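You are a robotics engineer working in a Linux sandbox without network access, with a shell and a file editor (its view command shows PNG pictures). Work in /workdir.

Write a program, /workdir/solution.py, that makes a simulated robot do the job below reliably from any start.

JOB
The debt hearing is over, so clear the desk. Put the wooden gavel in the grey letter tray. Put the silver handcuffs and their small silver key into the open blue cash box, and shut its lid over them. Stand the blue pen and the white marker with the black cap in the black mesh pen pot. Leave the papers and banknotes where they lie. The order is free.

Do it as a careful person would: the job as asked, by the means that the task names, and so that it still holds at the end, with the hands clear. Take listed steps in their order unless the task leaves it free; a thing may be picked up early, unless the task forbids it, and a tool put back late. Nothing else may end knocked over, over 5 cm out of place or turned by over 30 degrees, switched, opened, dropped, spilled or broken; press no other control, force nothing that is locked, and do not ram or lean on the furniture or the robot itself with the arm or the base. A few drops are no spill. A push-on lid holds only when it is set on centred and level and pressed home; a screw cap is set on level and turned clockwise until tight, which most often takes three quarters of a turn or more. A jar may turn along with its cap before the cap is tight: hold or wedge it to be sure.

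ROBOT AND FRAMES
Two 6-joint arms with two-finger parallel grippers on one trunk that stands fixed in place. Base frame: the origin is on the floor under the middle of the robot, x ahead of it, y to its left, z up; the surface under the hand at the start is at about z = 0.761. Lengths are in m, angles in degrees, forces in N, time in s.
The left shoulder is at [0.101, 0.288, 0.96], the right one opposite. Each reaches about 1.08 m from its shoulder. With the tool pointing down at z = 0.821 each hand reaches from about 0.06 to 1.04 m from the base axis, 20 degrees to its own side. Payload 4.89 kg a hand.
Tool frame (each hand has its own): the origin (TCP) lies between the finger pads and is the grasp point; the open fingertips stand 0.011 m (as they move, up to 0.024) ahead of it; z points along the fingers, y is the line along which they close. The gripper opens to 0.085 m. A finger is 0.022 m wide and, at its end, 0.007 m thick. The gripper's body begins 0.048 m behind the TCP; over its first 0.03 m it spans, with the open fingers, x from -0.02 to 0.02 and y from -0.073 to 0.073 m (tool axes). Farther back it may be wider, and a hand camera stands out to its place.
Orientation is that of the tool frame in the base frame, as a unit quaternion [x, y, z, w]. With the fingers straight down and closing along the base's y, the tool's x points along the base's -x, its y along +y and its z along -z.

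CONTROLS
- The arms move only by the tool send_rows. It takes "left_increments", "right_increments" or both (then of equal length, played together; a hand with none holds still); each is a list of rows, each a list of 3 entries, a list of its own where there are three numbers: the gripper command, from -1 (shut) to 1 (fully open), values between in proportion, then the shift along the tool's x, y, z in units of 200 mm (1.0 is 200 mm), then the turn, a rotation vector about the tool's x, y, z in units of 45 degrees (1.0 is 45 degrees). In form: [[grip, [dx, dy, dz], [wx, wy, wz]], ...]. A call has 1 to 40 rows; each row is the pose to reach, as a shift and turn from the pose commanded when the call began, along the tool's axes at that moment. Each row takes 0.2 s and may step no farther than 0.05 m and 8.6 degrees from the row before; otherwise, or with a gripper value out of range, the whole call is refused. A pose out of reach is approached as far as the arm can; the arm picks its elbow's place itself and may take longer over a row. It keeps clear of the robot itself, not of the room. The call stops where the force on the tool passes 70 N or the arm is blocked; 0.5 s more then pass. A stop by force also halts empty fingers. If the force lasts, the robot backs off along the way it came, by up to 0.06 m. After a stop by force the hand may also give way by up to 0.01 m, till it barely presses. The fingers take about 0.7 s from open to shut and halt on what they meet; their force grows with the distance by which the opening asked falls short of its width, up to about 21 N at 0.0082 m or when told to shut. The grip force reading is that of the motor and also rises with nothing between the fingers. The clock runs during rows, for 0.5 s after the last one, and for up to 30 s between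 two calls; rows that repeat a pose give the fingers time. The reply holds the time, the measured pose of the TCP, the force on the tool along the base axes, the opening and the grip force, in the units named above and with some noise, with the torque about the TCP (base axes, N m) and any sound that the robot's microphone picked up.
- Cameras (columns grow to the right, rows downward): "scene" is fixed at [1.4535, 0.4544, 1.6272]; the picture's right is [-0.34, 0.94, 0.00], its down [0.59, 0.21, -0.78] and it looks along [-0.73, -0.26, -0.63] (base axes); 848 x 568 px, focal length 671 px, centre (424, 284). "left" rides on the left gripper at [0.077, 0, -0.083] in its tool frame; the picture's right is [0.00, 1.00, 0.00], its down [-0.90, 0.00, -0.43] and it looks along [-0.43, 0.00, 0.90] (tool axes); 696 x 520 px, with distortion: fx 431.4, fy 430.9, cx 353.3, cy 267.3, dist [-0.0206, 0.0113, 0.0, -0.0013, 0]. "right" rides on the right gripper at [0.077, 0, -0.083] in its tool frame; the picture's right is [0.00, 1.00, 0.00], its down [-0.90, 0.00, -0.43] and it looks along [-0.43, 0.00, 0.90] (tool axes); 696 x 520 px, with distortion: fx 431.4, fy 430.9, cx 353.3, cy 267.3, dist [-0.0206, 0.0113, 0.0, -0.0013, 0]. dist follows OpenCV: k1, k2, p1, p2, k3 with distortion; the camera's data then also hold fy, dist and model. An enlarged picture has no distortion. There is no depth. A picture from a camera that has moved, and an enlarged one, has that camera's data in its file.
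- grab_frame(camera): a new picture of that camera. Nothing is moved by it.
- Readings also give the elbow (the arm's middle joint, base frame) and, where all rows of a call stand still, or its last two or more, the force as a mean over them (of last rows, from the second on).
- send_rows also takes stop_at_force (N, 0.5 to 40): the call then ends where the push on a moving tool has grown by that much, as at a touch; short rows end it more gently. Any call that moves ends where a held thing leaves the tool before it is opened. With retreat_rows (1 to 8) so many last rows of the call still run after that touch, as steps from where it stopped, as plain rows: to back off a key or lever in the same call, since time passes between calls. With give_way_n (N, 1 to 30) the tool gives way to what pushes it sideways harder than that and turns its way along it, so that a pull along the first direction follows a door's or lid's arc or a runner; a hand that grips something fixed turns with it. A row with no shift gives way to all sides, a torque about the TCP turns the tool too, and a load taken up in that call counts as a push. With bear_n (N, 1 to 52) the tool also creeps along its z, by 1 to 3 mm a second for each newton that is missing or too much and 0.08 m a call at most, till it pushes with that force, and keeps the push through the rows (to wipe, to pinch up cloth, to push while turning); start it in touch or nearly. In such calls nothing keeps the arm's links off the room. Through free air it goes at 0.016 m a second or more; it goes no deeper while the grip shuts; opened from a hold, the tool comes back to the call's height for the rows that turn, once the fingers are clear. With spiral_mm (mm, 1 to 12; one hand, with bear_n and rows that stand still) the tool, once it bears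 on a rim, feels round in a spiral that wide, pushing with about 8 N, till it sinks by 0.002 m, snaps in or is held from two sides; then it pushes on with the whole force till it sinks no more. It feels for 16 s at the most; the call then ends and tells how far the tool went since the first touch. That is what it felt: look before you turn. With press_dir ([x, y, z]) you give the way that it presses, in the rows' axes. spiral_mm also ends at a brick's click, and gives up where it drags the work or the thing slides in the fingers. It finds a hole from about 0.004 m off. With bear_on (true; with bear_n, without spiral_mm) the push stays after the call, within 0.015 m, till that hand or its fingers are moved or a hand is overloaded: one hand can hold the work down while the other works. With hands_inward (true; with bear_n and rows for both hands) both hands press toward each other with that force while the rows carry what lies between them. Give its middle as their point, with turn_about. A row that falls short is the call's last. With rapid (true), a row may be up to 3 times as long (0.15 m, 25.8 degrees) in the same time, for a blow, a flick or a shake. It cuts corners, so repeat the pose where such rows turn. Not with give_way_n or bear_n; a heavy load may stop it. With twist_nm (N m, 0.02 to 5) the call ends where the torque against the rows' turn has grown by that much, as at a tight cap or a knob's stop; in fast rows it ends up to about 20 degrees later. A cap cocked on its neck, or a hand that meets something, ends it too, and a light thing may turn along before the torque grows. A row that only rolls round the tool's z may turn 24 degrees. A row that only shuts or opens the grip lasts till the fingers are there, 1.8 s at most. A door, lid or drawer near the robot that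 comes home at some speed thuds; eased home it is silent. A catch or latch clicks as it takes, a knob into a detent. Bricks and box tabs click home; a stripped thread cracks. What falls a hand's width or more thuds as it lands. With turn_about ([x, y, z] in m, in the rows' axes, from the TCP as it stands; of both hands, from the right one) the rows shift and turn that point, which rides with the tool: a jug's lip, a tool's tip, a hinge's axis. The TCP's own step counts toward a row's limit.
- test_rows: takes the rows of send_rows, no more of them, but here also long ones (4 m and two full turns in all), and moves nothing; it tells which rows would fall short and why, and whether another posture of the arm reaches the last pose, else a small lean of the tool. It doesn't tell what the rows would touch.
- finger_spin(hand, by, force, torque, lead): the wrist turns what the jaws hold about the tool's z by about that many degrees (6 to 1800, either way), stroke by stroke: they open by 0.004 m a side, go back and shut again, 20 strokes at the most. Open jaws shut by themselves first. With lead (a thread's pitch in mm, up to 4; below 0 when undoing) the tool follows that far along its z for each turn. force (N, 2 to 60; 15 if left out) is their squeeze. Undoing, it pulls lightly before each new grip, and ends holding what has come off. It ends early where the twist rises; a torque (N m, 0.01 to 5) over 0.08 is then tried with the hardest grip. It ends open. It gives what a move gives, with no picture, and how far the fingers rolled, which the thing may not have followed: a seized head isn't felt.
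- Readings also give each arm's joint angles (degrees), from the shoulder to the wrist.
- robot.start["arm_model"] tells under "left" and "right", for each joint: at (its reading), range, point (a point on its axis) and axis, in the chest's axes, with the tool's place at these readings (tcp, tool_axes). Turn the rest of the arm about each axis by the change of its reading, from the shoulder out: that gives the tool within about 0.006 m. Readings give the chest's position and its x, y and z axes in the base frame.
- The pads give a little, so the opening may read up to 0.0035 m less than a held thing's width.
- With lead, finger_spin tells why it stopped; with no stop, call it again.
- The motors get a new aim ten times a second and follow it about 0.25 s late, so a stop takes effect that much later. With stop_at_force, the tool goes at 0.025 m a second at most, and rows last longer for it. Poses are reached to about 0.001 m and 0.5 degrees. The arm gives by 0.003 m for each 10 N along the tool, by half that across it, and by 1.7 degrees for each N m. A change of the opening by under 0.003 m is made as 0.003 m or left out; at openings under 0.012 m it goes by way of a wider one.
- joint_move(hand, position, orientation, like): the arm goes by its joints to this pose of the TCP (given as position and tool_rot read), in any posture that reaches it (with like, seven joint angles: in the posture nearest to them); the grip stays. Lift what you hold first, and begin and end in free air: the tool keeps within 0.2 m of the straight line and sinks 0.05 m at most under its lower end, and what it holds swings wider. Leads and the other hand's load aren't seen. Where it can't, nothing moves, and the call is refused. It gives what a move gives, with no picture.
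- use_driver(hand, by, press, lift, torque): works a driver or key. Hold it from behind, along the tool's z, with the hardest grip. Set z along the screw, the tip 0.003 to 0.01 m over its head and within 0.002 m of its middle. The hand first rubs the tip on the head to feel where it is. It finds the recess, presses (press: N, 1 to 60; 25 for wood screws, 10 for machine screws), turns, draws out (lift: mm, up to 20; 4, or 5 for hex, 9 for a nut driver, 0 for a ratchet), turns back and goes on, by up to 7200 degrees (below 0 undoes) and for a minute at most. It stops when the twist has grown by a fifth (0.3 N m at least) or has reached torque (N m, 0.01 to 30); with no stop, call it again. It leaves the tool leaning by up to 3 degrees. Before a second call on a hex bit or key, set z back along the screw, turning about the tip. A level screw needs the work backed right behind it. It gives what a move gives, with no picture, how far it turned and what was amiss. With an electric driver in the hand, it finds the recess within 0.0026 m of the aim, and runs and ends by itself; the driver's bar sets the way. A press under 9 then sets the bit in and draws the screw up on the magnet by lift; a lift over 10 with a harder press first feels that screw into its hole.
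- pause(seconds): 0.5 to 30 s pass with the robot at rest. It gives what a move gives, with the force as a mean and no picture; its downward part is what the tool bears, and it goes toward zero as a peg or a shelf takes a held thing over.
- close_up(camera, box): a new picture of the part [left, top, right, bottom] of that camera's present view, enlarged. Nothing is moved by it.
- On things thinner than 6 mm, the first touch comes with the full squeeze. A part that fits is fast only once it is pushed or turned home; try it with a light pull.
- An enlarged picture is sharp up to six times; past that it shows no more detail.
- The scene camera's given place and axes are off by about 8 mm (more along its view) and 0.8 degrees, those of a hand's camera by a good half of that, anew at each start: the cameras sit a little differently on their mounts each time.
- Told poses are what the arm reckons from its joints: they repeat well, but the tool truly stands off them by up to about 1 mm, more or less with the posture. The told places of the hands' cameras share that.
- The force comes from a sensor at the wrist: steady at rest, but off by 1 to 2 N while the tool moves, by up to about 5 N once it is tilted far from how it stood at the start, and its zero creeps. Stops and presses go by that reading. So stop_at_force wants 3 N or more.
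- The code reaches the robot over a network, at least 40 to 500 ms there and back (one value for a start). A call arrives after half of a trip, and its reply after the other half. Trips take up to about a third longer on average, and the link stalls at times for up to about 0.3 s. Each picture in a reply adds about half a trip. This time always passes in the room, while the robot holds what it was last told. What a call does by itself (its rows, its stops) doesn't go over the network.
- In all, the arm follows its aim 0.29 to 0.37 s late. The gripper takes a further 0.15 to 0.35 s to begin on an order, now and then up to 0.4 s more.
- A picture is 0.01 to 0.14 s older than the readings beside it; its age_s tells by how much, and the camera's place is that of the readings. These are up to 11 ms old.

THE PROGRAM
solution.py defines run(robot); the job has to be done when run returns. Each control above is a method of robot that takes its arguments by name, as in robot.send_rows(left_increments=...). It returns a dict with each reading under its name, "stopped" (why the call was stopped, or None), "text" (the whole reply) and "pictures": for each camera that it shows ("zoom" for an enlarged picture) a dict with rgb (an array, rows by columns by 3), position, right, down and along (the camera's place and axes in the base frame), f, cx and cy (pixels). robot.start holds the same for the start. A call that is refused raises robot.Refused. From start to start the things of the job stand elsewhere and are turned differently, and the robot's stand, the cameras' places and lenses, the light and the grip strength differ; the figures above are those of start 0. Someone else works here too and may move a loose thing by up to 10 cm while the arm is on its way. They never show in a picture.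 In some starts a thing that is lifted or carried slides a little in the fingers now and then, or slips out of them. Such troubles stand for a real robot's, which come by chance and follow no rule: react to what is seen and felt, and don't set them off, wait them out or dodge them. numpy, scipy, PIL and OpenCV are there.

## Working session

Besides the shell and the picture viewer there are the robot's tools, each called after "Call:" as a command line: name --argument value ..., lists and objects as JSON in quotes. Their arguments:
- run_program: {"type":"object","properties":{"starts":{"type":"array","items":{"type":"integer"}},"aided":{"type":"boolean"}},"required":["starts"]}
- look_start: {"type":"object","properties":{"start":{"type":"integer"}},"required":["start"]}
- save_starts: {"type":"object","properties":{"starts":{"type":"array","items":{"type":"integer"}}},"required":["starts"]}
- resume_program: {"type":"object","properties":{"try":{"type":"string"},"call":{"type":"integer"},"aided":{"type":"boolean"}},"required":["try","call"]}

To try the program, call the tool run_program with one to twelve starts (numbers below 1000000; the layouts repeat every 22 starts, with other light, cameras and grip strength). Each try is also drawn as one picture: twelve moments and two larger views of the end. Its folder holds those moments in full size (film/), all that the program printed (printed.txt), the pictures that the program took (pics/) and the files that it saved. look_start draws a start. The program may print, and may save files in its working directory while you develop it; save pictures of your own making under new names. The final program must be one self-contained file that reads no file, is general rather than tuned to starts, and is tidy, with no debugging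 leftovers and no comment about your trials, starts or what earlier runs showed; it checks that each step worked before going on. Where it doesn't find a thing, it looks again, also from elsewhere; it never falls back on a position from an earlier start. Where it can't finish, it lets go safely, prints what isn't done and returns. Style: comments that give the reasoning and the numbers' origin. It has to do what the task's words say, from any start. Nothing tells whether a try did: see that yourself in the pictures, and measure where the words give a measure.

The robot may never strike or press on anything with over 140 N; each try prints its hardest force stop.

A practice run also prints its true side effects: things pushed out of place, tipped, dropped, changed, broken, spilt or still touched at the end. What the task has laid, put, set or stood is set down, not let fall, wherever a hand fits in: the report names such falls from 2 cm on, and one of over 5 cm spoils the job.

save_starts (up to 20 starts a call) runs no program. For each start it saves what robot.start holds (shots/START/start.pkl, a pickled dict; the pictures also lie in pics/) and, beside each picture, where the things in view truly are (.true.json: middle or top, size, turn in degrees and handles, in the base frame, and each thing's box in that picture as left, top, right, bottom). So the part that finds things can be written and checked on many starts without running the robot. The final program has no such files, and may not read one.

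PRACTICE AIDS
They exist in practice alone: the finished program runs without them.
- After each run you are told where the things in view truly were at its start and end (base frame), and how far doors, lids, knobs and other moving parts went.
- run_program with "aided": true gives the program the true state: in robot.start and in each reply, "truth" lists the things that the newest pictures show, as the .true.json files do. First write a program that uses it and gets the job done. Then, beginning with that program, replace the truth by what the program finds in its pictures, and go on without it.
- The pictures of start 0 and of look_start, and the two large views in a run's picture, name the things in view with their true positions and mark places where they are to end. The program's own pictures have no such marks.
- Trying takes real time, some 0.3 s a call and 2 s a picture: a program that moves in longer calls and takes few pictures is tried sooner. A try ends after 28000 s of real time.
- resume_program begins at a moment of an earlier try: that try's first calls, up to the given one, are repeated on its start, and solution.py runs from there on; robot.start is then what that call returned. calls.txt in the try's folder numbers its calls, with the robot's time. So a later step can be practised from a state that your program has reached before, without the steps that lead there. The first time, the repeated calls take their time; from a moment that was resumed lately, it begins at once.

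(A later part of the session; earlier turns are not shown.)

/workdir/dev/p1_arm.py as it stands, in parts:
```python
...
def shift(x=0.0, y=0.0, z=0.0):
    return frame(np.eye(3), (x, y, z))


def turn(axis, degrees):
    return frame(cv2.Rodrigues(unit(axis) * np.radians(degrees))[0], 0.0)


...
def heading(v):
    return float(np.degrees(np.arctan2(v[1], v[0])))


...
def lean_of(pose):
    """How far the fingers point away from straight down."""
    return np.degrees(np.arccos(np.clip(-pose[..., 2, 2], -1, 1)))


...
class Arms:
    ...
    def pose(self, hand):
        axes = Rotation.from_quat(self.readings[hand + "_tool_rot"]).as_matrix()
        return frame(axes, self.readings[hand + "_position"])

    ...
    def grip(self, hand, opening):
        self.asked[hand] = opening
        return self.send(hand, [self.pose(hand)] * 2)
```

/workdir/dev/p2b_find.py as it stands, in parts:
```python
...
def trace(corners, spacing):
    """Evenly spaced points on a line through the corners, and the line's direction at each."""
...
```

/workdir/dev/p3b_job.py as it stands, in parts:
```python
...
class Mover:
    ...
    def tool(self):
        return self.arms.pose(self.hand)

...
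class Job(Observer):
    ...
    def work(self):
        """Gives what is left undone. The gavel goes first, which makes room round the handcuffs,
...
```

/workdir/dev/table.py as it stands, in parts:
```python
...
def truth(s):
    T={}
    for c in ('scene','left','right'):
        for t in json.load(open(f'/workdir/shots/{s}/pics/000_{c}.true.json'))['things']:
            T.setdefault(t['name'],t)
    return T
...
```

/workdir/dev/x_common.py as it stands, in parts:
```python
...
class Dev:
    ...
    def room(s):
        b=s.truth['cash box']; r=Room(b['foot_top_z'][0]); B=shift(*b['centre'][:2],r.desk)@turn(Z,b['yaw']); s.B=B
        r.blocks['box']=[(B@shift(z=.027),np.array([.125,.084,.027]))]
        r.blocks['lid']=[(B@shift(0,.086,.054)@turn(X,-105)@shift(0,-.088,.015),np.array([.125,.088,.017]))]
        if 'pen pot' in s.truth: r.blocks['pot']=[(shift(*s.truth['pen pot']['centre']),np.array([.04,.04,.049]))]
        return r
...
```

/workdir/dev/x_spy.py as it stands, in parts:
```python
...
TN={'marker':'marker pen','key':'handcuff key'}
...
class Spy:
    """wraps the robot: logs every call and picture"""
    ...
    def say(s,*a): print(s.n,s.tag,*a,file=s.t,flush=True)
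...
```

```bash
cd /workdir/dev && cat p2a_view.py p2b_find.py
```

```text
# ---------------------------------------------------------------------------
# Pictures and the calibration of the hand cameras
# ---------------------------------------------------------------------------

class Grid:
    """A raster over the desk: columns run along x, rows along y."""

    def __init__(self, low, high, step):
        self.low, self.step = np.asarray(low[:2], float), step
        columns, rows = np.ceil((np.asarray(high[:2]) - self.low) / step).astype(int) + 1
        self.shape = (int(rows), int(columns))

    def place(self, column, row):
        return self.low + self.step * np.stack([column, row], -1)


class View:
    """A picture with what is needed to measure in it. `mounts` holds each camera's true pose
    in its told one, and `opening` is the gap between the fingers that a hand's camera sees."""

    def __init__(self, camera, picture, mounts, opening=None):
        self.camera, self.mounts, self.rgb = camera, mounts, picture["rgb"]
        axes = np.column_stack([picture[axis] for axis in ("right", "down", "along")])
        self.told = frame(axes, picture["position"])
        self.focal = np.array([picture["f"], picture.get("fy", picture["f"])])
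        self.centre = np.array([picture["cx"], picture["cy"]])
        self.lens = np.array([[self.focal[0], 0, self.centre[0]],
                              [0, self.focal[1], self.centre[1]], [0, 0, 1]])
        if "dist" in picture:
            maps = cv2.initUndistortRectifyMap(self.lens, np.asarray(picture["dist"], float), None,
                                               self.lens, self.rgb.shape[1::-1], cv2.CV_32FC1)
            self.rgb = cv2.remap(self.rgb, *maps, cv2.INTER_CUBIC, borderMode=cv2.BORDER_REPLICATE)
        self.clear = np.ones(self.rgb.shape[:2], np.uint8)
        if camera in SIDE:
            self.hide_fingers(opening)

    @property
    def pose(self):
        return self.told @ self.mounts[self.camera]

    def hide_fingers(self, opening):
        """Set `clear` to 0 where the picture shows the hand itself."""
        half, tip = opening / 2, tip_reach(opening)
        # Cross-sections of a finger from tip to knuckle: half width, inner y, outer y, z.
        cuts = [(0.011, half, half + 0.008, tip), (0.011, half, half + 0.013, tip - 0.018),
                (0.011, half, half + 0.015, tip - 0.04), (0.015, half, half + 0.02, tip - 0.043),
                (0.015, half - 0.002, half + 0.035, tip - 0.05),
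                (0.015, half / 2, half / 2 + 0.052, -0.06)]
        into_camera = inverse(CAMERA @ self.mounts[self.camera])
        for side, pair in itertools.product((-1, 1), zip(cuts, cuts[1:])):
            corners = [(x, side * y, z) for wide, inner, outer, z in pair
                       for x in (-wide, wide) for y in (inner, outer)]
            local = carry(into_camera, corners)
            pixels = local[:, :2] / local[:, 2:] * self.focal + self.centre
            cv2.fillConvexPoly(self.clear, cv2.convexHull(pixels.astype(np.int32)), 0)
        # Until the mount is calibrated the fingers may be 5 mm, some 20 pixels, elsewhere.
        rim = 41 if np.array_equal(self.mounts[self.camera], np.eye(4)) else 11
        self.clear = cv2.erode(self.clear, np.ones((rim, rim), np.uint8))

    def project(self, points):
        local = carry(inverse(self.pose), points)
        return local[..., :2] / np.maximum(local[..., 2:], 1e-3) * self.focal + self.centre

    def sample(self, image, points):
        """The image's values where the points appear; 0 outside the picture."""
        pixels = self.project(points).astype(np.float32)
        flat = pixels.reshape(-1, pixels.shape[-2], 2)
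        values = cv2.remap(image, flat, None, cv2.INTER_LINEAR)
        return values.reshape(pixels.shape[:-1] + image.shape[2:])

    def pixel_size(self, point):
        return np.linalg.norm(point - self.pose[:3, 3]) / self.focal[0]

    def flatten(self, grid, height):
        """The picture laid onto the level plane at this height, as if seen from straight
        above, and for each cell the side of a picture pixel there (inf where unseen)."""
        plane = np.array([[grid.step, 0, grid.low[0]], [0, grid.step, grid.low[1]],
                          [0, 0, height], [0, 0, 1]])
        warp = self.lens @ (inverse(self.pose) @ plane)[:3]
        drop = self.pose[2, 3] - height
        shrink = grid.step * self.focal[0] / max(drop, 0.05)
        source = self.rgb.astype(np.float32)
        if shrink > 1.3:  # else the wood's grain would alias into false edges
            source = cv2.GaussianBlur(source, (0, 0), 0.35 * shrink)
        size, mode = grid.shape[::-1], cv2.INTER_LINEAR | cv2.WARP_INVERSE_MAP
        rgb = cv2.warpPerspective(source, warp, size, flags=mode, borderMode=cv2.BORDER_REPLICATE)
        seen = cv2.warpPerspective(self.clear, warp, size, flags=mode)
        rows, columns = np.ogrid[:grid.shape[0], :grid.shape[1]]
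        depth = (warp[2, 0] * columns + warp[2, 1] * rows + warp[2, 2]).astype(np.float32)
        seen = (cv2.erode(seen, np.ones((3, 3), np.uint8)) > 0) & (depth > 0.03) & (depth < 2 * drop)
        return rgb, np.where(seen, depth / np.float32(self.focal[0]), np.float32(np.inf))


def blur(image, sigma):
    return cv2.GaussianBlur(image, (0, 0), sigma)


def tie_points(views, desk):
    """Patches of the desk's grain and print that two views have in common: the views'
    numbers, where each puts the patch, and a 2 x 2 weight (along the grain a patch
    is placed far less surely than across it)."""
    grid = Grid(DESK_LOW, DESK_HIGH, 0.00125)
    half, reach = 18, 20  # cells; 25 mm covers the cameras' told errors and the desk's height
    textures, usable = [], []
    for view in views:
        rgb, size = view.flatten(grid, desk)
        light = np.log(rgb.mean(2) + 20)
        textures.append(np.clip(blur(light, 0.8) - blur(light, 3), -0.06, 0.06))
        seen = ((size < 0.002) & (blur(rgb.mean(2), 5) > 15)).astype(np.uint8)
        usable.append(cv2.erode(seen, np.ones((2 * half + 9,) * 2, np.uint8)))
    ties, edge = [], half + reach
    for first, second in itertools.combinations(range(len(views)), 2):
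        both = (usable[first] & usable[second])[edge:-edge:32, edge:-edge:32]
        for row, column in np.argwhere(both) * 32 + edge:
            patch = textures[first][row - half:row + half + 1, column - half:column + half + 1]
            area = textures[second][row - edge:row + edge + 1, column - edge:column + edge + 1]
            match = cv2.matchTemplate(area, patch, cv2.TM_CCOEFF_NORMED)
            _, best, _, (u, v) = cv2.minMaxLoc(match[1:-1, 1:-1])
            top = match[v:v + 3, u:u + 3]
            twist = (top[0, 2] + top[2, 0] - top[0, 0] - top[2, 2]) / 4
            sharpness = np.array([[2 * best - top[1, 0] - top[1, 2], twist],
                                  [twist, 2 * best - top[0, 1] - top[2, 1]]])
            if best < 0.6 or np.linalg.eigvalsh(sharpness)[0] < 0.003:
                continue
            slope = np.array([top[1, 2] - top[1, 0], top[2, 1] - top[0, 1]]) / 2
            offset = np.array([u, v]) + 1 - reach + np.linalg.solve(sharpness, slope)
            place = grid.place(column, row)
            ties.append((first, second, place, place + offset * grid.step,
                         np.linalg.cholesky(sharpness).T))
    return ties


def calibrate(views, mounts, desk):
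    """Find how each camera really sits on its hand, and the desk's height, by making all
    views agree on where the desk's patches lie. Sets `mounts` and gives the height."""
    ties = tie_points(views, desk)
    if len(ties) < 60:
        raise Setback("too little of the desk was seen to calibrate the cameras")
    first, second, here, there, weights = map(np.array, zip(*ties))
    told = np.array([view.told for view in views])
    hand_of = np.array([list(SIDE).index(view.camera) for view in views])
    rays = [np.array([carry(inverse(views[i].pose), [*place, desk]) for i, place in zip(which, places)])
            for which, places in ((first, here), (second, there))]

    def unpack(values):
        # The unknowns are in units of their told spread: 4 mm, 0.5 degrees, 2 cm.
        return ([frame(cv2.Rodrigues(np.radians(0.5 * part[3:]))[0], 0.004 * part[:3])
                 for part in (values[:6], values[6:12])], desk + 0.02 * values[12])

    def misfits(values):
        corrections, height = unpack(values)
        poses = told @ np.array(corrections)[hand_of]
        spots = []
        for which, ray in zip((first, second), rays):
            way, eye = np.einsum("nij,nj->ni", poses[which, :3, :3], ray), poses[which, :3, 3]
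            spots.append((eye + way * (height - eye[:, 2:]) / way[:, 2:])[:, :2])
        return np.einsum("nij,nj->ni", weights, spots[0] - spots[1]) * 1000

    # Patches on things that stand above the desk do not fit; they are weighed out step by step.
    values, trust = np.zeros(13), np.ones((len(ties), 1))
    for scale in (4, 2, 1, 0.5, 0.25, 0.15, 0.1, 0.1):
        trust = 1 / (1 + (misfits(values) ** 2).sum(1, keepdims=True) / scale ** 2) / scale
        values = optimize.least_squares(lambda v: np.r_[(misfits(v) * trust).ravel(), v], values).x
    corrections, height = unpack(values)
    mounts.update(zip(SIDE, corrections))
    return height


# ---------------------------------------------------------------------------
# Finding things
#
# Shadows here are pitch black and steel looks dark or bright with the angle, so
# no single picture can be trusted. Each thing is a set of marks at known heights
# ("an edge runs here", "this spot is blue"). The views are laid onto the plane of
# each height and averaged; only what truly is at that height lines up.
# ---------------------------------------------------------------------------

def ramp(values, zero, one):
    return np.clip((values - zero) / (one - zero), 0, 1)


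def warmth(rgb):
    """Red against blue: wood 0.25 to 0.55, paper and glare 0.15, steel 0, blue paint below -0.2."""
    return (rgb[..., 0] - rgb[..., 2]) / (rgb[..., 0] + rgb[..., 2] + 16)


def lightness(rgb):
    """Brightness as a share of the brightest spot within 20 cells, so also of use in shade."""
    blue = blur(rgb[..., 2], 0.7)
    return blue / (cv2.dilate(blur(blue, 1.5), np.ones((41, 41), np.uint8)) + 4)


def edge_cue(rgb):
    """Edges as complex numbers: strength up to 1 and twice the angle across the edge, so that
    dark on bright equals bright on dark. Half strength is 5 % a cell, above the wood's grain."""
    light = blur(np.log(rgb + 25), 0.6)
    along_x, along_y = (cv2.Sobel(light, cv2.CV_32F, *order, scale=1 / 8) for order in ((1, 0), (0, 1)))
    mean = np.full((1, 3), 1 / 3)
    xx, yy, xy = (blur(cv2.transform(product, mean), 0.6)
                  for product in (along_x ** 2, along_y ** 2, along_x * along_y))
    return (xx - yy + 2j * xy) / (xx + yy + 0.05 ** 2)


def wire_cue(rgb):
    """Thin bright steel: it has less colour than the wood or paint round it. On a ground
    without colour only its brightness sets it off."""
    ground = cv2.medianBlur(rgb.astype(np.uint8), 17).astype(np.float32)
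    tint = warmth(ground)
    paler = ramp((tint - warmth(blur(rgb, 0.6))) * tint / (tint ** 2 + 0.01), 0.05, 0.4)
    unlike = ramp(blur(np.abs(np.log((rgb[..., 2] + 20) / (ground[..., 2] + 20))), 0.6), 0.05, 0.25)
    return paler + (unlike - paler) * (0.2 + 0.8 * ramp(np.abs(tint), 0.12, 0.05))


CUES = {
    "edge": edge_cue,
    "wire": wire_cue,
    "blue": lambda rgb: ramp(warmth(rgb), -0.06, -0.2),
    "wood": lambda rgb: ramp(warmth(rgb), 0.1, 0.24),
    "grey": lambda rgb: (ramp(np.abs(warmth(rgb)), 0.2, 0.1) * ramp(rgb[..., 1], 8, 25)
                         * ramp(rgb[..., 1], 215, 165)),
    "white": lambda rgb: ramp(warmth(rgb), 0.24, 0.14) * ramp(lightness(rgb), 0.55, 0.8),
    "black": lambda rgb: ramp(warmth(rgb), 0.26, 0.16) * ramp(lightness(rgb), 0.65, 0.45),
    "dark": lambda rgb: ramp(rgb[..., 1], 75, 30),
    "brass": lambda rgb: (ramp((rgb[..., 1] - rgb[..., 2]) / (rgb[..., 0] + 16), 0.36, 0.48)
                          * ramp(rgb[..., 0] - rgb[..., 1], 3, 12)),
}


def trace(corners, spacing):
    """Evenly spaced points on a line through the corners, and the line's direction at each."""
    corners = np.asarray(corners, float) @ (1, 1j)
    marks = np.r_[0, np.cumsum(np.abs(np.diff(corners)))]
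    count = max(1, round(marks[-1] / spacing))
    places = (np.arange(count) + 0.5) / count * marks[-1]
    return np.interp(places, marks, corners), np.angle(np.diff(corners))[np.searchsorted(marks, places) - 1]


def arc(x, y, radius, start=0, end=360):
    angles = np.radians(np.linspace(start, end, 73))
    return np.c_[x + radius * np.cos(angles), y + radius * np.sin(angles)]


def oblong(x, y):
    return [(-x, y), (-x, -y), (x, -y), (x, y), (-x, y)]


def mirrored(line):
    return [line, np.multiply(line, (1, -1))]


class Shape:
    """How a thing looks from above. A part is (cue, height, weight, lines); the positive
    weights add up to 1, the score of a perfect match. `step` is the cell of the first search
    and `least` the score from which a match counts."""

    def __init__(self, step, least, parts):
        self.step, self.least, self.marks = step, least, []
        for cue, height, weight, lines in parts:
            points, angles = map(np.concatenate, zip(*(trace(line, 3 * step) for line in lines)))
            weights = np.full(len(points), weight / len(points), complex)
            self.marks.append((cue, height, points, weights * (-np.exp(2j * angles) if cue == "edge" else 1)))
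        self.radius = max(np.abs(points).max() for _, _, points, _ in self.marks)
        # From this far a hand's camera has the whole thing in view, with the fingers well above it.
        self.view_distance = 0.18 + max(self.radius, *(1.2 * part[1] for part in parts))

    def turned(self, yaw):
        spin = np.exp(1j * np.radians(yaw))
        for cue, height, points, weights in self.marks:
            yield cue, height, points * spin, np.conj(weights * spin ** 2 if cue == "edge" else weights)

    def evidence(self, views, grid, level):
        """The views' mean for each cue and height, and under "seen" where any view reached.
        Near views count for more, and black shadow for next to nothing."""
        maps = {}
        for height in {mark[1] for mark in self.marks}:
            cues = {cue for cue, at, _, _ in self.marks if at == height}
            total, sums = np.zeros(grid.shape, np.float32), dict.fromkeys(cues, 0)
            for view in views:
                rgb, size = view.flatten(grid, level + height)
                if np.isfinite(size).any():
                    lit = cv2.dilate(cv2.max(rgb[..., 0], rgb[..., 2]), np.ones((9, 9), np.uint8))
                    weight = (0.001 / size) ** 2 * (0.02 + ramp(lit, 10, 50))
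                    total += weight
                    for cue in cues:
                        sums[cue] = sums[cue] + weight * CUES[cue](rgb)
            maps.update({(cue, height): sums[cue] / (total + 0.02) for cue in cues})
            maps["seen", height] = total / (total + 0.02)
        return maps

    def candidates(self, views, level, low, high, count):
        """The best few rough places (x, y, yaw), from trying every cell and turn."""
        pad = int(self.radius / self.step) + 2
        grid = Grid(np.subtract(low, pad * self.step), np.add(high, pad * self.step), self.step)
        planes = {key: (np.float32(image.real), np.float32(image.imag))
                  for key, image in self.evidence(views, grid, level).items()}
        rows, columns = np.subtract(grid.shape, 2 * pad)
        yaws = np.linspace(0, 360, 2 * int(1.1 * self.radius / self.step), endpoint=False)
        best, best_yaw = np.full((rows, columns), -1, np.float32), np.zeros((rows, columns))
        for yaw in yaws:
            score = np.zeros((rows, columns), np.float32)
            for cue, height, points, weights in self.turned(yaw):
                for point, weight in zip(np.round(points / self.step) + pad * (1 + 1j), weights):
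                    u, v = int(point.real), int(point.imag)
                    for plane, factor in zip(planes[cue, height], (weight.real, -weight.imag)):
                        if factor:
                            cv2.scaleAdd(plane[v:v + rows, u:u + columns], factor, score, score)
            best_yaw[score > best] = yaw
            best = np.maximum(best, score)
        places = []
        for _ in range(count):
            _, top, _, (u, v) = cv2.minMaxLoc(best)
            if top > 0.05:
                places.append(np.r_[grid.place(u + pad, v + pad), best_yaw[v, u]])
            cv2.circle(best, (u, v), pad // 3, -1, cv2.FILLED)
        return places

    def refine(self, views, level, place):
        """Polish a rough place on cells half the size. Gives the pose and its score over `least`."""
        span = self.radius + 8 * self.step
        grid = Grid(np.subtract(place[:2], span), np.add(place[:2], span), 0.55 * self.step)
        maps = self.evidence(views, grid, level)

        def tally(x, y, yaw, seen=False):
            total = 0.0
            for cue, height, points, weights in self.turned(yaw):
                cells = (points + complex(x - grid.low[0], y - grid.low[1])) / grid.step
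                if seen:
                    cue, weights = "seen", np.abs(weights) if cue == "edge" else np.maximum(weights.real, 0)
                total += (ndimage.map_coordinates(maps[cue, height], [cells.imag, cells.real], order=1)
                          @ weights).real
            return total

        scale = np.array([1, 1, np.degrees(1 / self.radius)]) * self.step
        fit = optimize.minimize(lambda v: -tally(*(place + v * scale)), np.zeros(3), method="Nelder-Mead",
                                options={"initial_simplex": np.vstack([-np.ones(3) / 2, np.eye(3)]),
                                         "xatol": 0.05, "fatol": 1e-3})
        x, y, yaw = place + fit.x * scale
        # What is hidden is not held against a match, as long as most of it is in sight.
        return shift(x, y, level) @ turn(Z, yaw), -fit.fun / max(tally(x, y, yaw, seen=True), 0.7) / self.least


# All sizes were measured in calibrated, flattened pictures, and the floors by touch.
# A thing's frame lies on the desk under its middle, with x along its length.
BOX_HALF, BOX_RIM, BOX_TOP = (0.125, 0.084), 0.053, 0.082
HINGE, LID_REACH, LID_THICKNESS, LID_OPEN = shift(0, 0.086, 0.054), 0.173, 0.028, 105.0
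TRAY_HALF, TRAY_RIM = (0.165, 0.1175), 0.065
POT_RADIUS, POT_RIM = 0.04, 0.098
FLOOR = 0.004  # of all three containers
GAVEL_HEAD = -0.119  # x of the head's middle; the handle ends at 0.141
KEY_RING = 0.012  # x of the middle of the key's ring
CHAIN = 0.07  # from eye to eye, with 4 mm of slack

# colour: the cue that the barrel shows between the two x of `stretch`.
Pen = collections.namedtuple("Pen", "length radius colour stretch")
PENS = {"pen": Pen(0.142, 0.005, "blue", (-0.06, 0.022)), "marker": Pen(0.135, 0.009, "white", (-0.056, 0.018))}


class Cuff:
    """One of the two cuffs, lying on its face 1 or -1. The figures are mm about the middle of
    its ring, with the chain's eye on the x axis. `cheek` is the circle (x, y, radius) that
    the outer edge of the ring's thick, fixed half follows; the other half is the thin bow."""

    def __init__(self, face, eye, cheek, outer, inner):
        scale = np.array([1, face, 1]) / 1000
        self.face, self.eye, self.cheek = face, eye / 1000, cheek * scale
        self.outlines = [outer * scale[:2], inner * scale[:2]]
        self.length = self.eye - self.outlines[0][:, 0].min()


CUFFS = [Cuff(face, *figures) for figures in (
    (49, (-2, -5, 29),
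     [(40, -11), (25, -14), (20, -23), (13, -30), (5, -33), (-4, -34), (-13, -31), (-21, -26), (-26, -18),
      (-30, -9), (-30, 4), (-24, 16), (-17, 24), (-9, 28), (0, 31), (9, 30), (17, 27), (24, 19), (42, 16), (40, -11)],
     [(-23, 2), (-23, -9), (-20, -18), (-13, -23), (-6, -25), (3, -25), (11, -21), (18, -14), (22, -4),
      (21, 18), (14, 24), (5, 27), (-4, 25), (-12, 22), (-19, 15), (-23, 2)]),
    (59, (-5, 6, 34),
     [(51, -6), (31, -10), (20, -18), (8, -25), (-3, -28), (-14, -26), (-24, -21), (-31, -13), (-35, -3),
      (-34, 6), (-21, 17), (-10, 24), (0, 27), (11, 25), (28, 18), (52, 15), (51, -6)],
     [(-29, 3), (-28, -7), (-22, -15), (-12, -20), (-3, -22), (8, -19), (18, -13), (24, -5), (24, 13),
      (16, 17), (6, 19), (-5, 19), (-16, 14), (-29, 3)])) for face in (1, -1)]


def handle_height(x, upright):
    """The gavel's handle slopes down from the head, which stands on a face or lies on its side."""
    return np.interp(x, (GAVEL_HEAD, 0.125), (0.0365 if upright else 0.023, 0.011))


def gavel_shape(upright):
    if upright:
        parts = [("edge", 0.066, 0.15, [arc(GAVEL_HEAD + 0.003, 0, 0.02)]),
                 ("brass", 0.033, 0.1, [arc(GAVEL_HEAD, 0, 0.021)])]
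    else:
        parts = [("edge", 0.026, 0.15, [np.add(oblong(0.022, 0.033), (GAVEL_HEAD, 0))]),
                 ("brass", 0.04, 0.1, [[(GAVEL_HEAD - 0.015, 0), (GAVEL_HEAD + 0.015, 0)]])]
    outline = [(-0.095, 0.005), (-0.04, 0.005), (0.04, 0.008), (0.125, 0.011)]
    for start, end, edge, dark in zip(outline, outline[1:], (0.15, 0.2, 0.15), (0.05, 0.1, 0.1)):
        height = handle_height((start[0] + end[0]) / 2, upright)
        parts += [("edge", height, edge, mirrored([start, end])), ("dark", height, dark, [[(start[0], 0), (end[0], 0)]])]
    parts.append(("dark", handle_height(0, upright), -0.15, mirrored([(-0.07, 0.015), (0.04, 0.017)])))
    return Shape(0.003, 0.69, parts)


# For each thing, one shape for each way that it can lie. Each least score is about
# midway between what the thing itself and what the desk's other things score.
SHAPES = {
    "cash box": [Shape(0.005, 0.68, [
        ("edge", BOX_RIM, 0.35, [oblong(*BOX_HALF)]),
        ("blue", BOX_RIM, 0.3, [oblong(0.118, 0.077)]),
        ("blue", BOX_RIM, -0.2, [oblong(0.137, 0.096)[:4]]),
        # The open lid leans back behind the +y side.
        ("blue", 0.14, 0.1, [[(-0.115, 0.12), (0.115, 0.12)]]),
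        ("blue", 0.216, 0.15, [[(-0.115, 0.142), (0.115, 0.142)]]),
        ("edge", 0.216, 0.1, [[(-0.115, 0.13), (0.115, 0.13)]])])],
    "letter tray": [Shape(0.005, 0.56, [
        ("edge", TRAY_RIM, 0.5, mirrored([(-0.164, 0.09), (-0.164, 0.117), (0.164, 0.117), (0.164, 0)])),
        ("edge", 0.02, 0.1, [[(-0.163, -0.08), (-0.163, 0.08)]]),  # the low front
        ("grey", 0.02, 0.4, [oblong(0.145, 0.095), oblong(0.08, 0.04)]),
        ("grey", 0.02, -0.3, [oblong(0.2, 0.15)])])],
    "pen pot": [Shape(0.0025, 0.53, [
        ("edge", POT_RIM - 0.001, 0.55, [arc(0, 0, 0.0392)]),
        ("edge", FLOOR, 0.3, [arc(0, 0, 0.039)]),
        ("grey", FLOOR, 0.15, [arc(0, 0, 0.027)])])],
    "gavel": [gavel_shape(upright) for upright in (True, False)],
    "key": [Shape(0.001, 0.68, [
        ("wire", 0.002, 0.6, [arc(KEY_RING, 0, 0.0072)]),
        ("wire", 0.002, 0.4, [[(-0.02, 0), (0.004, 0)]]),
        ("wire", 0.002, -0.4, mirrored([(-0.015, 0.005), (0.002, 0.005)])),
        ("wire", 0.002, -0.15, [[(-0.03, 0), (-0.023, 0)]]),
        ("wire", 0.002, -0.25, [arc(KEY_RING, 0, 0.0025)]),
        ("wire", 0.002, -0.4, [arc(KEY_RING, 0, 0.012, -150, 150)])])],
    "handcuffs": [Shape(0.0015, 0.52, [("edge", 0.006, 1, cuff.outlines)]) for cuff in CUFFS],
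    "pen": [Shape(0.002, 0.66, [
        ("edge", 0.005, 0.4, mirrored([(-0.06, 0.005), (0.055, 0.005), (0.068, 0.002)])),
        ("blue", 0.005, 0.6, [[(-0.061, 0), (0.023, 0)]]),
        ("blue", 0.005, -0.3, [[(0.024, 0), (0.054, 0)], [(-0.074, 0), (-0.062, 0)]]),
        ("blue", 0.005, -0.5, mirrored([(-0.06, 0.011), (0.02, 0.011)])),
        ("wood", 0.005, -0.2, [[(0.025, 0), (0.06, 0)]])])],
    "marker": [Shape(0.0025, 0.66, [
        ("edge", 0.009, 0.25, mirrored([(-0.067, 0.008), (0.02, 0.008), (0.065, 0.009)])),
        ("edge", 0.015, 0.2, [[(x, y - 0.001), (x, y)] for x in (-0.058, 0.02) for y in (-0.003, 0.004)]),
        ("white", 0.012, 0.35, mirrored([(-0.056, 0.004), (0.017, 0.004)])),
        ("black", 0.012, 0.2, mirrored([(0.023, 0.004), (0.055, 0.004)])),
        ("white", 0.009, -0.1, mirrored([(-0.056, 0.015), (0.015, 0.015)])),
        ("white", 0.012, -0.15, [[(-0.066, 0), (-0.06, 0)]])])],
}

BARE_DESK = Shape(0.004, 1, [("edge", 0, -1, [oblong(0.04, 0.04)]), ("wood", 0, 1, [oblong(0.04, 0.04)])])

# score: from 1 on, the match counts. form: which of the thing's shapes it is.
Match = collections.namedtuple("Match", "pose score form")


def find(name, views, level, near=None, within=0.14):
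    """Matches for a thing, best first, on the whole desk or round a point."""
    low, high = (DESK_LOW, DESK_HIGH) if near is None else (near[:2] - within, near[:2] + within)
    matches = [Match(*shape.refine(views, level, place), form) for form, shape in enumerate(SHAPES[name])
               for place in shape.candidates(views, level, low, high, 5)]
    return sorted(matches, key=lambda match: -match.score)


def score_at(name, match, views):
    """How well other views bear a match out."""
    x, y, level = match.pose[:3, 3]
    return SHAPES[name][match.form].refine(views, level, np.array([x, y, heading(match.pose[:, 0])]))[1]


def with_other_cuff(matches):
    """The best match of a cuff and, if it shows, that of the other one at the chain's far end."""
    def eye(match):
        return carry(match.pose, CUFFS[match.form].eye * X)

    first = matches[0]
    others = [match for match in matches if match.form // 2 != first.form // 2 and match.score > 0.85
              and 0.012 < np.linalg.norm(eye(match) - eye(first)) < CHAIN + 0.015
              and apart(match.pose, first.pose)[0] > 0.02]
    return [first, *others[:1]]


def find_standing(name, views, pot):
    """A pen in the pot has its foot anywhere on the floor and leans anywhere on the rim. Of all
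    such lines, take the one whose coloured stretch stands out best from what is beside it."""
    length, radius, cue, stretch = PENS[name]

    def ring(distance, height, count):
        angles = np.linspace(0, 2 * np.pi, count, endpoint=False)
        return carry(pot, np.c_[distance * np.cos(angles), distance * np.sin(angles), np.full(count, height)])

    room = POT_RADIUS - 0.002 - radius
    feet = np.vstack([ring(room * i / 4, FLOOR, 6 * i + 1) for i in range(5)])
    rims = np.vstack([ring(room * share, POT_RIM, 48) for share in (0.85, 1)])
    feet, rims = map(np.array, zip(*itertools.product(feet, rims)))
    axes = unit(rims - feet)
    scores = np.zeros((2, len(feet)))
    for view in views:
        image = CUES[cue](view.rgb.astype(np.float32)) * view.clear
        for end, score in zip((1, -1), scores):
            points = feet[:, None] + (length / 2 + end * np.linspace(*stretch, 9))[:, None] * axes[:, None]
            aside = radius * unit(np.cross(axes[:, None], points - view.pose[:3, 3]))
            strips = [view.sample(image, points + offset * aside) for offset in (-1.8, -0.4, 0.4, 1.8)]
            score += ((strips[1] + strips[2]) / 2 - np.maximum(strips[0], strips[3])).mean(1) / len(views)
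    best = scores.max(0).argmax()
    attitude = turn(Z, heading(axes[best])) @ turn(Y, -np.degrees(np.arcsin(axes[best, 2])))
    pose = shift(*feet[best]) @ attitude @ shift(length / 2, 0, -radius)
    return Match(pose, scores.max() / 0.2, 0)  # without the pen no line gets past 0.1
```

```bash
cd /workdir/dev && cat p3a_handling.py; cat x_spy.py lib.py t_dry.py tr.sh show.py
```

```text
# ---------------------------------------------------------------------------
# How each thing is taken and where it is set down
# ---------------------------------------------------------------------------

HOMES = {"gavel": "letter tray", "key": "cash box", "handcuffs": "cash box", "pen": "pen pot", "marker": "pen pot"}
CONTAINERS = ("cash box", "letter tray", "pen pot")

# pose: the tool in the thing's frame. opening: the fingers' gap on the way down.
# width: what the gap reads when the thing is held.
Grip = collections.namedtuple("Grip", "pose opening width cost")
# way: the thing's poses, in the container's frame, from outside it down to where it rests.
Berth = collections.namedtuple("Berth", "way cost")
# load: balls round the carried thing, in its own frame. laying: its way down onto the bare desk.
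Handling = collections.namedtuple("Handling", "load grips berths laying", defaults=[[shift(z=0.08), np.eye(4)]])

FINGER_HALF_WIDTH = 0.011
HOVER = 0.045  # from here the camera sees the gripping place just past the fingertips
FLIPS = (0, 180)  # the camera may be on either side
LID_GAP = 0.07  # between the fingers, with 2 cm to spare on each side of the lid


def pinch(x, pitch, flip, opening=0.01):
    """A grip across a thing's length with the fingers' lowest corner on the desk at x,
    and the hand leaning toward +x by `pitch`."""
    return (shift(x) @ turn(Y, pitch) @ shift(-np.sign(pitch) * FINGER_HALF_WIDTH) @ turn(Z, flip)
            @ DOWN @ shift(z=-tip_reach(opening)))


def key_handling():
    """The fingers ride up over the thin ring and bit, and are as wide as the bare shaft is
    long, so they take the shaft with one corner only. That hold is under 2 mm deep; the key
    is therefore brought over the box's wall as low as can be."""
    grips = [Grip(pinch(x, pitch, flip), 0.02, 0.0036, abs(pitch) / 60)
             for x, pitch in ((-0.003, 22), (-0.005, 38), (-0.01, -24), (-0.008, -38)) for flip in FLIPS]
    walls = [shift(x, -BOX_HALF[1]) @ turn(Z, 90) for x in (-0.06, 0, 0.06)]
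    walls += [shift(0, -0.02) @ turn(Z, end) @ shift(-BOX_HALF[0]) for end in FLIPS]
    berths = []
    for wall, yaw in itertools.product(walls, range(0, 360, 30)):
        inside = 0.008 + max(0.021 * abs(np.cos(np.radians(yaw))), 0.012)
        steps = [(-0.05, BOX_RIM + 0.005), (inside, BOX_RIM + 0.005), (0.055, 0.025), (0.055, FLOOR)]
        berths.append(Berth([wall @ shift(x, 0, z) @ turn(Z, yaw) for x, z in steps], 0))
    return Handling(np.array([(x, 0, 0.009, 0.009) for x in (-0.012, 0.012)]), grips, berths)


def chain_arc(cuff):
    """Where the chain's upper end goes, in a cuff's frame, to raise that cuff about its far
    rim with the chain plumb. Any other way drags it, and with it the papers that it lies on."""
    return [(cuff.eye + cuff.length * (np.cos(angle) - 1), 0, CHAIN + cuff.length * np.sin(angle))
            for angle in np.radians([0, 30, 55, 75, 90])]


def cuff_handling(cuff, other):
    """One cuff is taken by its cheek, with a finger inside the ring and well away from the
    release lever. It stays level; the other one hangs below its eye and is laid down first."""
    grips = []
    for along, pitch, flip in itertools.product((-18, 0, 18, 34), (0, -12, 12, -24, 24), FLIPS):
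        wall = (shift(*cuff.cheek[:2]) @ turn(Z, cuff.face * (along - 90))
                @ shift(cuff.cheek[2] - 0.006) @ turn(Z, 90))
        grips.append(Grip(wall @ pinch(np.sign(pitch) * 0.008, pitch, flip), 0.025, 0.011,
                          abs(along - 10) / 40 + (pitch / 16) ** 2))

    def laying(middle, yaw, landing):
        """From where the hanging cuff lands to the held one's rest, as poses of the held one."""
        rest = shift(middle) @ turn(Z, yaw)
        eyes = carry(shift(landing + other.length - other.eye), chain_arc(other)[::-1])
        return [shift(*eye) @ turn(Z, yaw) @ shift(-cuff.eye) for eye in eyes] + [shift(z=0.025) @ rest, rest]

    berths = []
    for end, yaw in itertools.product(FLIPS, range(-90, 91, 30)):
        way = [shift(0, -0.005, FLOOR) @ turn(Z, end) @ pose for pose in laying(0.062, yaw, -0.078)]
        above = shift(z=BOX_RIM + 0.014) @ way[0]
        berths += [Berth([shift(*outward) @ above, above, *way], abs(yaw) / 120)
                   for outward in (-0.13 * Y, carry(turn(Z, end), -0.1 * X))]
    load = [(0, 0, 0.034, 0.034), (cuff.eye, 0, -0.05, 0.015), (cuff.eye, 0, 0.03 - CHAIN - other.length, 0.035)]
    way = laying(0, 0, -0.17)
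    return Handling(np.array(load), grips, berths, [shift(z=0.07) @ way[0], *way])


def gavel_handling(upright):
    """Taken by the sloping handle, just before or behind its bead, where it balances; the
    fingertips pass its axis by 12 mm. It lies so far out that the hand has to lean.
    Along the tray's diagonal it has 3 cm to spare on every side."""
    slope = heading((0.1, handle_height(0, upright) - handle_height(0.1, upright)))
    rolls = [roll for roll in (0, -14, 14, -28, 28, -40, 40) if upright or abs(roll) < 20]
    grips = [Grip(shift(x, 0, handle_height(x, upright)) @ turn(Y, slope) @ turn(X, roll) @ turn(Y, pitch - slope)
                  @ turn(Z, flip) @ DOWN @ shift(z=(0.012 if upright else 0.007) - tip_reach(0.01)),
                  0.036, 0.012, (pitch ** 2 + 2 * roll ** 2) / 2000)
             for x, pitch in ((-0.034, -20), (-0.034, 0), (-0.071, 10), (-0.071, 25), (-0.071, 40))
             for roll in rolls for flip in FLIPS]
    berths = [Berth([shift(z=z) @ turn(Z, yaw + end) for z in (TRAY_RIM + 0.025, FLOOR)], (28 - abs(yaw)) / 20)
              for yaw in (-28, -14, 0, 14, 28) for end in FLIPS]
    handle = [(x, 0, handle_height(x, upright), 0.012) for x in np.linspace(-0.08, 0.13, 9)]
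    return Handling(np.array([(GAVEL_HEAD, 0, 0.035, 0.036), *handle]), grips, berths)


def pen_handling(length, radius):
    """Taken near one end with the fingers slanting toward the other, the foot, so that the
    hand leans only moderately when the pen stands. It is set down already leaning, as it
    will stay, and its foot passes the rim near the middle of the pot."""
    grips = [Grip(turn(Z, end) @ pinch(0.026 - length / 2, -pitch, flip), 2 * radius + 0.014, 2 * radius,
                  abs(pitch - 28) / 40) for end in FLIPS for pitch in (15, 28, 42) for flip in FLIPS]
    berths = []
    for way, lean, aside in itertools.product(range(0, 360, 30), (8, 18), (-0.016, 0, 0.016)):
        attitude = turn(Y, 90 - lean) @ shift(-length / 2, 0, -radius)
        foot = np.tan(np.radians(lean)) * (POT_RIM - FLOOR) / 2
        feet = [(0, aside / 2, POT_RIM + 0.04), (0, aside / 2, POT_RIM - 0.005),
                (foot / 3, aside, 0.7 * POT_RIM), (foot, aside, FLOOR)]
        berths.append(Berth([turn(Z, way) @ shift(*place) @ attitude for place in feet],
                            (18 - lean) / 40 + abs(aside) * 20))
    load = np.linspace((radius - length / 2, 0, radius, radius), (length / 2 - radius, 0, radius, radius), 12)
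    return Handling(load, grips, berths)


# As in SHAPES, one entry for each way that a thing can lie.
HANDLING = {"gavel": [gavel_handling(upright) for upright in (True, False)],
            "key": [key_handling()],
            "handcuffs": [cuff_handling(cuff, other) for cuff, other in zip(CUFFS, CUFFS[::-1])],
            **{name: [pen_handling(pen.length, pen.radius)] for name, pen in PENS.items()}}


def blocks_of(name, pose):
    """The room that a thing takes up, unless it is as low as the desk's other clutter."""
    def block(place, half_x, half_y, height):
        return pose @ place @ shift(z=height / 2), np.array([half_x, half_y, height / 2])

    def walls(half_x, half_y, height):
        return [wall for side in (-1, 1) for wall in (block(shift(side * half_x), 0.002, half_y, height),
                                                      block(shift(0, side * half_y), half_x, 0.002, height))]

    if name == "cash box":
        lid = HINGE @ turn(X, -LID_OPEN) @ shift(0, -LID_REACH / 2)
        return {name: walls(*BOX_HALF, BOX_RIM), "lid": [block(lid, BOX_HALF[0], LID_REACH / 2, LID_THICKNESS)]}
    if name == "shut lid":
        return {"lid": [block(np.eye(4), *BOX_HALF, BOX_TOP)]}
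    if name == "letter tray":
        return {name: walls(*TRAY_HALF, TRAY_RIM)}
    if name == "pen pot":
        return {name: [block(turn(Z, yaw) @ shift(POT_RADIUS - 0.002), 0.002, 0.016, POT_RIM)
                       for yaw in range(0, 360, 45)]}
    if name == "gavel":
        return {name: [block(shift(GAVEL_HEAD), 0.023, 0.033, 0.07), block(shift(0.02), 0.12, 0.01, 0.035)]}
    if name in PENS:
        length, radius = PENS[name][:2]
        return {name: [block(np.eye(4), length / 2, radius, 2 * radius)]}
    return {}


def lid_path(box, along, tilt, slant, flip):
    """Tool poses that shut the lid with the open fingers astride its front edge.

    First the hand swings with the lid. Past upright the lid sinks onto the lower finger;
    from there the hand keeps its tilt and lets it down until that finger just clears the rim,
    and then draws the finger out, so that the lid slides down it.
    """
    path = []
    for angle in np.linspace(LID_OPEN, 8, 25):
        edge = carry(box @ HINGE @ turn(X, -angle), (along, -LID_REACH, 0))
        axes = (box @ turn(X, min(90 - angle, tilt)))[:3, :3]
        # The edge's distance from the lower finger, and from that finger's tip.
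        play = np.interp(angle, (60, LID_OPEN), (0, (LID_GAP - LID_THICKNESS) / 2))
        depth = np.interp(angle, (10, 60), (0.015, 0.024))
        path.append(frame(axes, edge) @ shift(0, LID_GAP / 2 - play, -depth) @ pinch(0, slant, flip, LID_GAP))
    return [path[0] @ shift(z=-0.05), *path, shift(*(-0.03 * box[:3, 1])) @ path[-1]]


import pickle,time,traceback
TN={'marker':'marker pen','key':'handcuff key'}
def true_pose(T,n,desk):
    t=T[TN.get(n,n)] if n!='letter tray' or n in T else dict(T['tray'],centre=T['tray']['top'])
    P=shift(*t['centre'][:2],desk)@turn(Z,t['yaw']+(90 if 'tray' in n else 0))
    return P@shift(.072,-.039)@turn(Z,-8) if n=='handcuffs' else P
class Spy:
    """wraps the robot: logs every call and picture"""
    def __init__(s,r):
        s.r=r; s.start=r.start; s.Refused=r.Refused; s.truth={}; s.n=0; s.f=open('log.pkl','wb'); s.t=open('trace.txt','w'); s.tag='start'; s.last=r.start; s.keep(r.start)
    def say(s,*a): print(s.n,s.tag,*a,file=s.t,flush=True)
    def keep(s,rep):
        now={t['name']:t for t in rep.get('truth') or []}
        for k,t in now.items():
            o=s.truth.get(k)
            if o and 'centre' in t and np.linalg.norm(np.subtract(o['centre'],t['centre']))>.004: s.say('  truth',k,t['centre'],t.get('yaw'),t.get('tilt'),t.get('now',''))
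        s.truth.update(now)
        for cam,p in (rep.get('pictures') or {}).items():
            q=dict(p); q['rgb']=cv2.imencode('.png',p['rgb'])[1]
            pickle.dump(dict(n=s.n,tag=s.tag,hand=cam,pic=q,read={k:v for k,v in s.last.items() if k not in('pictures','truth')},truth=dict(s.truth),now=now),s.f); s.f.flush()
    def __getattr__(s,name):
        def call(**k):
            rep=getattr(s.r,name)(**k); s.n+=1
            if 'left_position' in rep: s.last=rep
            if name=='send_rows':
                h='left' if 'left_increments' in k else 'right'
                s.say(h[0],'t%.0f'%rep['time_s'],np.round(rep[h+'_position'],4).tolist(),'w',rep[h+'_gripper_width'],'F',rep[h+'_ft_force'],k.get('stop_at_force',''),rep['stopped'] or '',rep.get('heard') or '')
            if name=='test_rows' and 'fall short' in rep['text']: s.say('TEST',rep['text'][:300].replace('\n',' '))
            s.keep(rep); return rep
        return call
class Aided(Job):
    def true(s,n): s.note(n,true_pose(s.robot.truth,n,s.room.desk))
    def sight(s,n):
        V=[]
        for i in range(2): V.append(s.look(s.places[n][:3,3],{'key':.2,'pen':.22,'marker':.22,'handcuffs':.24,'gavel':.3,'pen pot':.32}.get(n,.4),V,(n,)))
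        s.true(n); return V
    def confirm(s,n,views):
        s.snap(); old=s.places[n]; s.true(n)
        if n in THINGS and (apart(old,s.places[n])[0]>.012 or apart(old,s.places[n])[1]>10): raise Setback('moved')
    def landed(s,n,t,dz): s.robot.say('LANDED',n,t,round(dz,4)); s.snap()
import sys,glob,pickle,time,os
sys.path.insert(0,'/workdir/dev')
from mont import mont
for f in ('p1_arm','p2a_view','p2b_find','p3a_handling','p3b_job'):
    exec(compile(open(f'/workdir/dev/{f}.py').read(),f'/workdir/dev/{f}.py','exec'))
TN={'marker':'marker pen','key':'handcuff key','cuff':'handcuffs'}
def true_pose(T,n,desk):
    t=T[TN.get(n,n)] if n!='letter tray' or n in T else dict(T['tray'],centre=T['tray']['top'])
    P=shift(*t['centre'][:2],desk)@turn(Z,t['yaw']+(90 if 'tray' in n else 0))
    return P
def true_matches(P,n):
    return [Match(P@shift(.099,.021)@turn(Z,-79.4),1.2,0),Match(P@shift(-.011,.006)@turn(Z,-36.1),1.2,2)] if n=='handcuffs' else [Match(P,1.2,0)]
def load(run,tags=None):
    if not run.startswith('/'): run=sorted(glob.glob('/workdir/runs/'+run))[-1]
    L=[]; f=open(run+'/log.pkl','rb')
    m,z=pickle.load(open(run+'/cal.pkl','rb')) if os.path.exists(run+'/cal.pkl') else ({h:np.eye(4) for h in SIDE},.761)
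    while True:
        try: l=pickle.load(f)
        except EOFError: break
        if tags and not any(l['tag'].startswith(t) for t in tags): continue
        l['pic']['rgb']=cv2.imdecode(l['pic']['rgb'],1)
        if l['hand'] in SIDE:
            h=l['hand']; l['view']=View(h,l['pic'],m,min(l['read'][h+'_gripper_width'],.085))
            l['tool']=frame(Rotation.from_quat(l['read'][h+'_tool_rot']).as_matrix(),l['read'][h+'_position'])
        L.append(l)
    return L,z
"""kinematic dry run of the whole job on every layout, with things displaced at random"""
from lib import *
from table import truth
import traceback
class Fake:
    def __init__(s,st): s.start=st; s.r={k:v for k,v in st.items() if k!='pictures'}; s.rows=0
    def send_rows(s,**k):
        h='left' if 'left_increments' in k else 'right'; R=k[h+'_increments']; s.rows+=len(R)+4
        P=[np.eye(4)]+[frame(Rotation.from_rotvec(np.array(w)*45,degrees=True).as_matrix(),np.array(d)*.2) for g,d,w in R]
        for a,b in zip(P,P[1:]): assert apart(a,b)[0]<.05 and apart(a,b)[1]<8.6,apart(a,b)
        T=frame(Rotation.from_quat(s.r[h+'_tool_rot']).as_matrix(),s.r[h+'_position'])@P[-1]
        s.r={**s.r,h+'_position':T[:3,3],h+'_tool_rot':Rotation.from_matrix(T[:3,:3]).as_quat(),h+'_gripper_width':(R[-1][0]+1)/2*.085,'stopped':None}; return s.r
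    def test_rows(s,**k): return {'text':''}
    def pause(s,**k): return s.r
class V: pass
class Dry(Job):
    def snap(s,c): v=V(); v.pose=s.tool@CAMERA; return v
    def feel(s,path,force=4,speed=.024):
        s.move(path if speed>.02 else [shift(z=.01)@path[-1]]); return speed<.02
    def check_held(s,h): s.arms.readings[s.hand+'_gripper_width']=h.grip.width
    def sight(s,n,p):
        for i in range(2): s.look(n,np.r_[p[:2],.761],SHAPES[n][0].view_distance)
        return True
    def is_home(s,n):
        if n in PENS:
            s.locate('pen pot')
            if s.place(n)[2,3]>.8: return True
        s.locate(n); return s.container_at(s.middle(n))==HOMES[n]
    def containers_moved(s): return False
    def untidiness(s,p): return (p[...,0]>.74)*1.
    def take(s,h):
        s.out.append(h.name[0]+h.hand[0])
        if h.name=='handcuffs': P=s.best_lift(h)[1]; s.out[-1]+='(f%d p%.0f pull%.0f)'%(h.match.form,lean_of(h.tool),max(apart(p,within_reach(h.hand,p))[0] for p in P)*1000)
        super().take(h)
    def lay_aside(s,h): s.out.append('>'); super().lay_aside(h)
import lib; lib.score_at=lambda *a:1
def one(s):
    rng=np.random.default_rng(seed*100+s)
    j=Dry(Fake(pickle.load(open(f'/workdir/shots/{s}/start.pkl','rb')))); T=truth(s); out=j.out=[]; t=time.time()
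    if s+22<40: T={**truth(s+22),**T}
    j.survey()
    for n in SHAPES:
        while True:
            P=shift(*(unit(rng.normal(size=2))*amp*(1 if n in HOMES else .3)))@true_pose(T,n,.761)@turn(Z,rng.uniform(-1,1)*amp*250)
            if n not in HOMES or not amp or (j.room.gap(moved_balls(P[None],HANDLING[n][0].load))[0]>.002 and P[0,3]>.23): break
        j.note(n,*true_matches(P,n))
    for n in ('gavel','key','handcuffs','lid','pen','marker'):
        try:
            if n=='lid': j.shut_lid(); out.append('L'+j.hand[0]); continue
            for i in range(4):
                m=len(j.mishaps)
                if j.clear_away(n): break
                if len(j.mishaps)>m: out.append('!')
        except Setback as e:
            out.append('[%s %s: %s]'%(n,'/'.join(f.name for f in traceback.extract_tb(e.__traceback__)[2:]),str(e)[:22])); j.load=None; j.rise(.1)
    return '%d %s %ds %ds'%(s,' '.join(out),j.robot.rows//5,round(time.time()-t))
if __name__=='__main__':
    amp=float(sys.argv[1]); seed=int(sys.argv[2])
    from multiprocessing import Pool
    with Pool(2) as p: print('\n'.join(p.map(one,list(map(int,sys.argv[3:] or range(22))),1)))
#!/bin/bash
# tr.sh RUN from to
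awk -v a=$2 -v b=$3 '$1>=a && $1<=b' /workdir/runs/$1/trace.txt | grep -v "truth \(chain\|left\|right\|banknote\)" | sed -e 's/stopped in row \([0-9]*\) ([a-z]* hand): /STOP\1 /; s/the force on the tool changed.*tool got/touch/; s/; the commanded pose is now the measured one//; s/, / /g' | cut -c1-140
from lib import *
# show.py RUNGLOB "filter expr on l" cols scale [crop l,t,r,b]
L,z=load(sys.argv[1]); L=[l for i,l in enumerate(L) if eval(sys.argv[2],dict(l,i=i,N=len(L)))]
c=eval(sys.argv[5]) if len(sys.argv)>5 else (0,0,9999,9999)
mont([l['pic']['rgb'][c[1]:c[3],c[0]:c[2],::-1].copy() for l in L],'/workdir/dev/m1.png',int(sys.argv[3]),float(sys.argv[4]),['%d %s %s'%(l['n'],l['hand'][0],l['tag']) for l in L])
```

```bash
cd /workdir/dev && python - <<'EOF'
s=open('x_spy.py').read()
s=s[:s.index('class Aided')]
s=s.replace("    return P@shift(.072,-.039)@turn(Z,-8) if n=='handcuffs' else P\n","    return P\n")
s+='''
def brief(m): return '(%.3f %.3f y%.0f s%.2f f%d)'%(*m.pose[:2,3],heading(m.pose[:,0]),m.score,m.form)
_find,_score_at,_standing=find,score_at,find_standing
def find(name,views,level,near=None,within=0.14):
    t=time.process_time(); M=_find(name,views,level,near,within)
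    tr=SPY.truth.get(TN.get(name,name),{})
    SPY.say('FIND',name,views[0].camera[0],len(views),*map(brief,M[:4 if name=='handcuffs' else 2]),'true',tr.get('centre'),tr.get('yaw'),'%.1fs'%(time.process_time()-t)); return M
def score_at(name,m,views):
    v=_score_at(name,m,views); SPY.say('SCORE',name,views[0].camera[0],round(v,2)); return v
def find_standing(name,views,pot):
    m=_standing(name,views,pot); SPY.say('STANDING',name,brief(m),SPY.truth.get(TN.get(name,name),{}).get('centre')); return m
class Logged(Job):
    def persist(s,subject,step,*a):
        s.robot.tag=subject
        def logged(*a):
            try: return step(*a)
            except (Setback,s.robot.Refused) as e:
                s.robot.say('SETBACK',str(e)[:150],'/'.join(f.name for f in traceback.extract_tb(e.__traceback__)[1:])); raise
        r=super().persist(subject,logged,*a)
        if subject=='survey': pickle.dump((s.mounts,s.room.desk),open('cal.pkl','wb')); s.robot.say('DESK',s.room.desk)
        s.robot.say('RESULT',r); return r
    def take(s,h):
        s.robot.say('TAKE',h.name,h.hand,brief(h.match),'lean %.0f'%lean_of(h.tool),np.round(h.grip.pose[:3,3],3),'z %.4f'%h.tool[2,3]); super().take(h)
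    def set_down(s,h,way):
        s.robot.say('SET',np.round((way[-1]@h.in_hand)[:3,3],4),'lean %.0f'%lean_of(way[-1]@h.in_hand)); super().set_down(h,way)
    def lay_aside(s,h): s.robot.say('ASIDE'); super().lay_aside(h)
    def draw_clear(s,n): s.robot.say('DRAW'); super().draw_clear(n)
def run(robot):
    global SPY
    SPY=Spy(robot); undone=Logged(SPY).work()
    print('undone',undone,'t',SPY.last['time_s'],'calls',SPY.n)
'''
open('x_spy.py','w').write(s)
EOF
cat > mk.sh <<'EOF'
#!/bin/bash
# mk.sh [extra files]: build solution.py
cd /workdir/dev; cat p1_arm.py p2a_view.py p2b_find.py p3a_handling.py p3b_job.py "$@" > ../solution.py; python -m py_compile ../solution.py; wc -l ../solution.py
EOF
cat > ev.sh <<'EOF'
#!/bin/bash
# ev.sh RUNGLOB [regex]: events only
for d in /workdir/runs/$1; do echo "== $(basename $d)"; grep -E "${2:-SETBACK|TAKE|ASIDE|DRAW|RESULT False}" $d/trace.txt | sed -e 's/stopped in row \([0-9]*\) ([a-z]* hand): /STOP\1 /; s/the force on the tool changed.*tool got/touch/; s/; the commanded pose is now the measured one//; s/, / /g' | cut -c1-${3:-170}; done
EOF
chmod +x mk.sh ev.sh; ./mk.sh x_spy.py
```

```text
1681 ../solution.py
```

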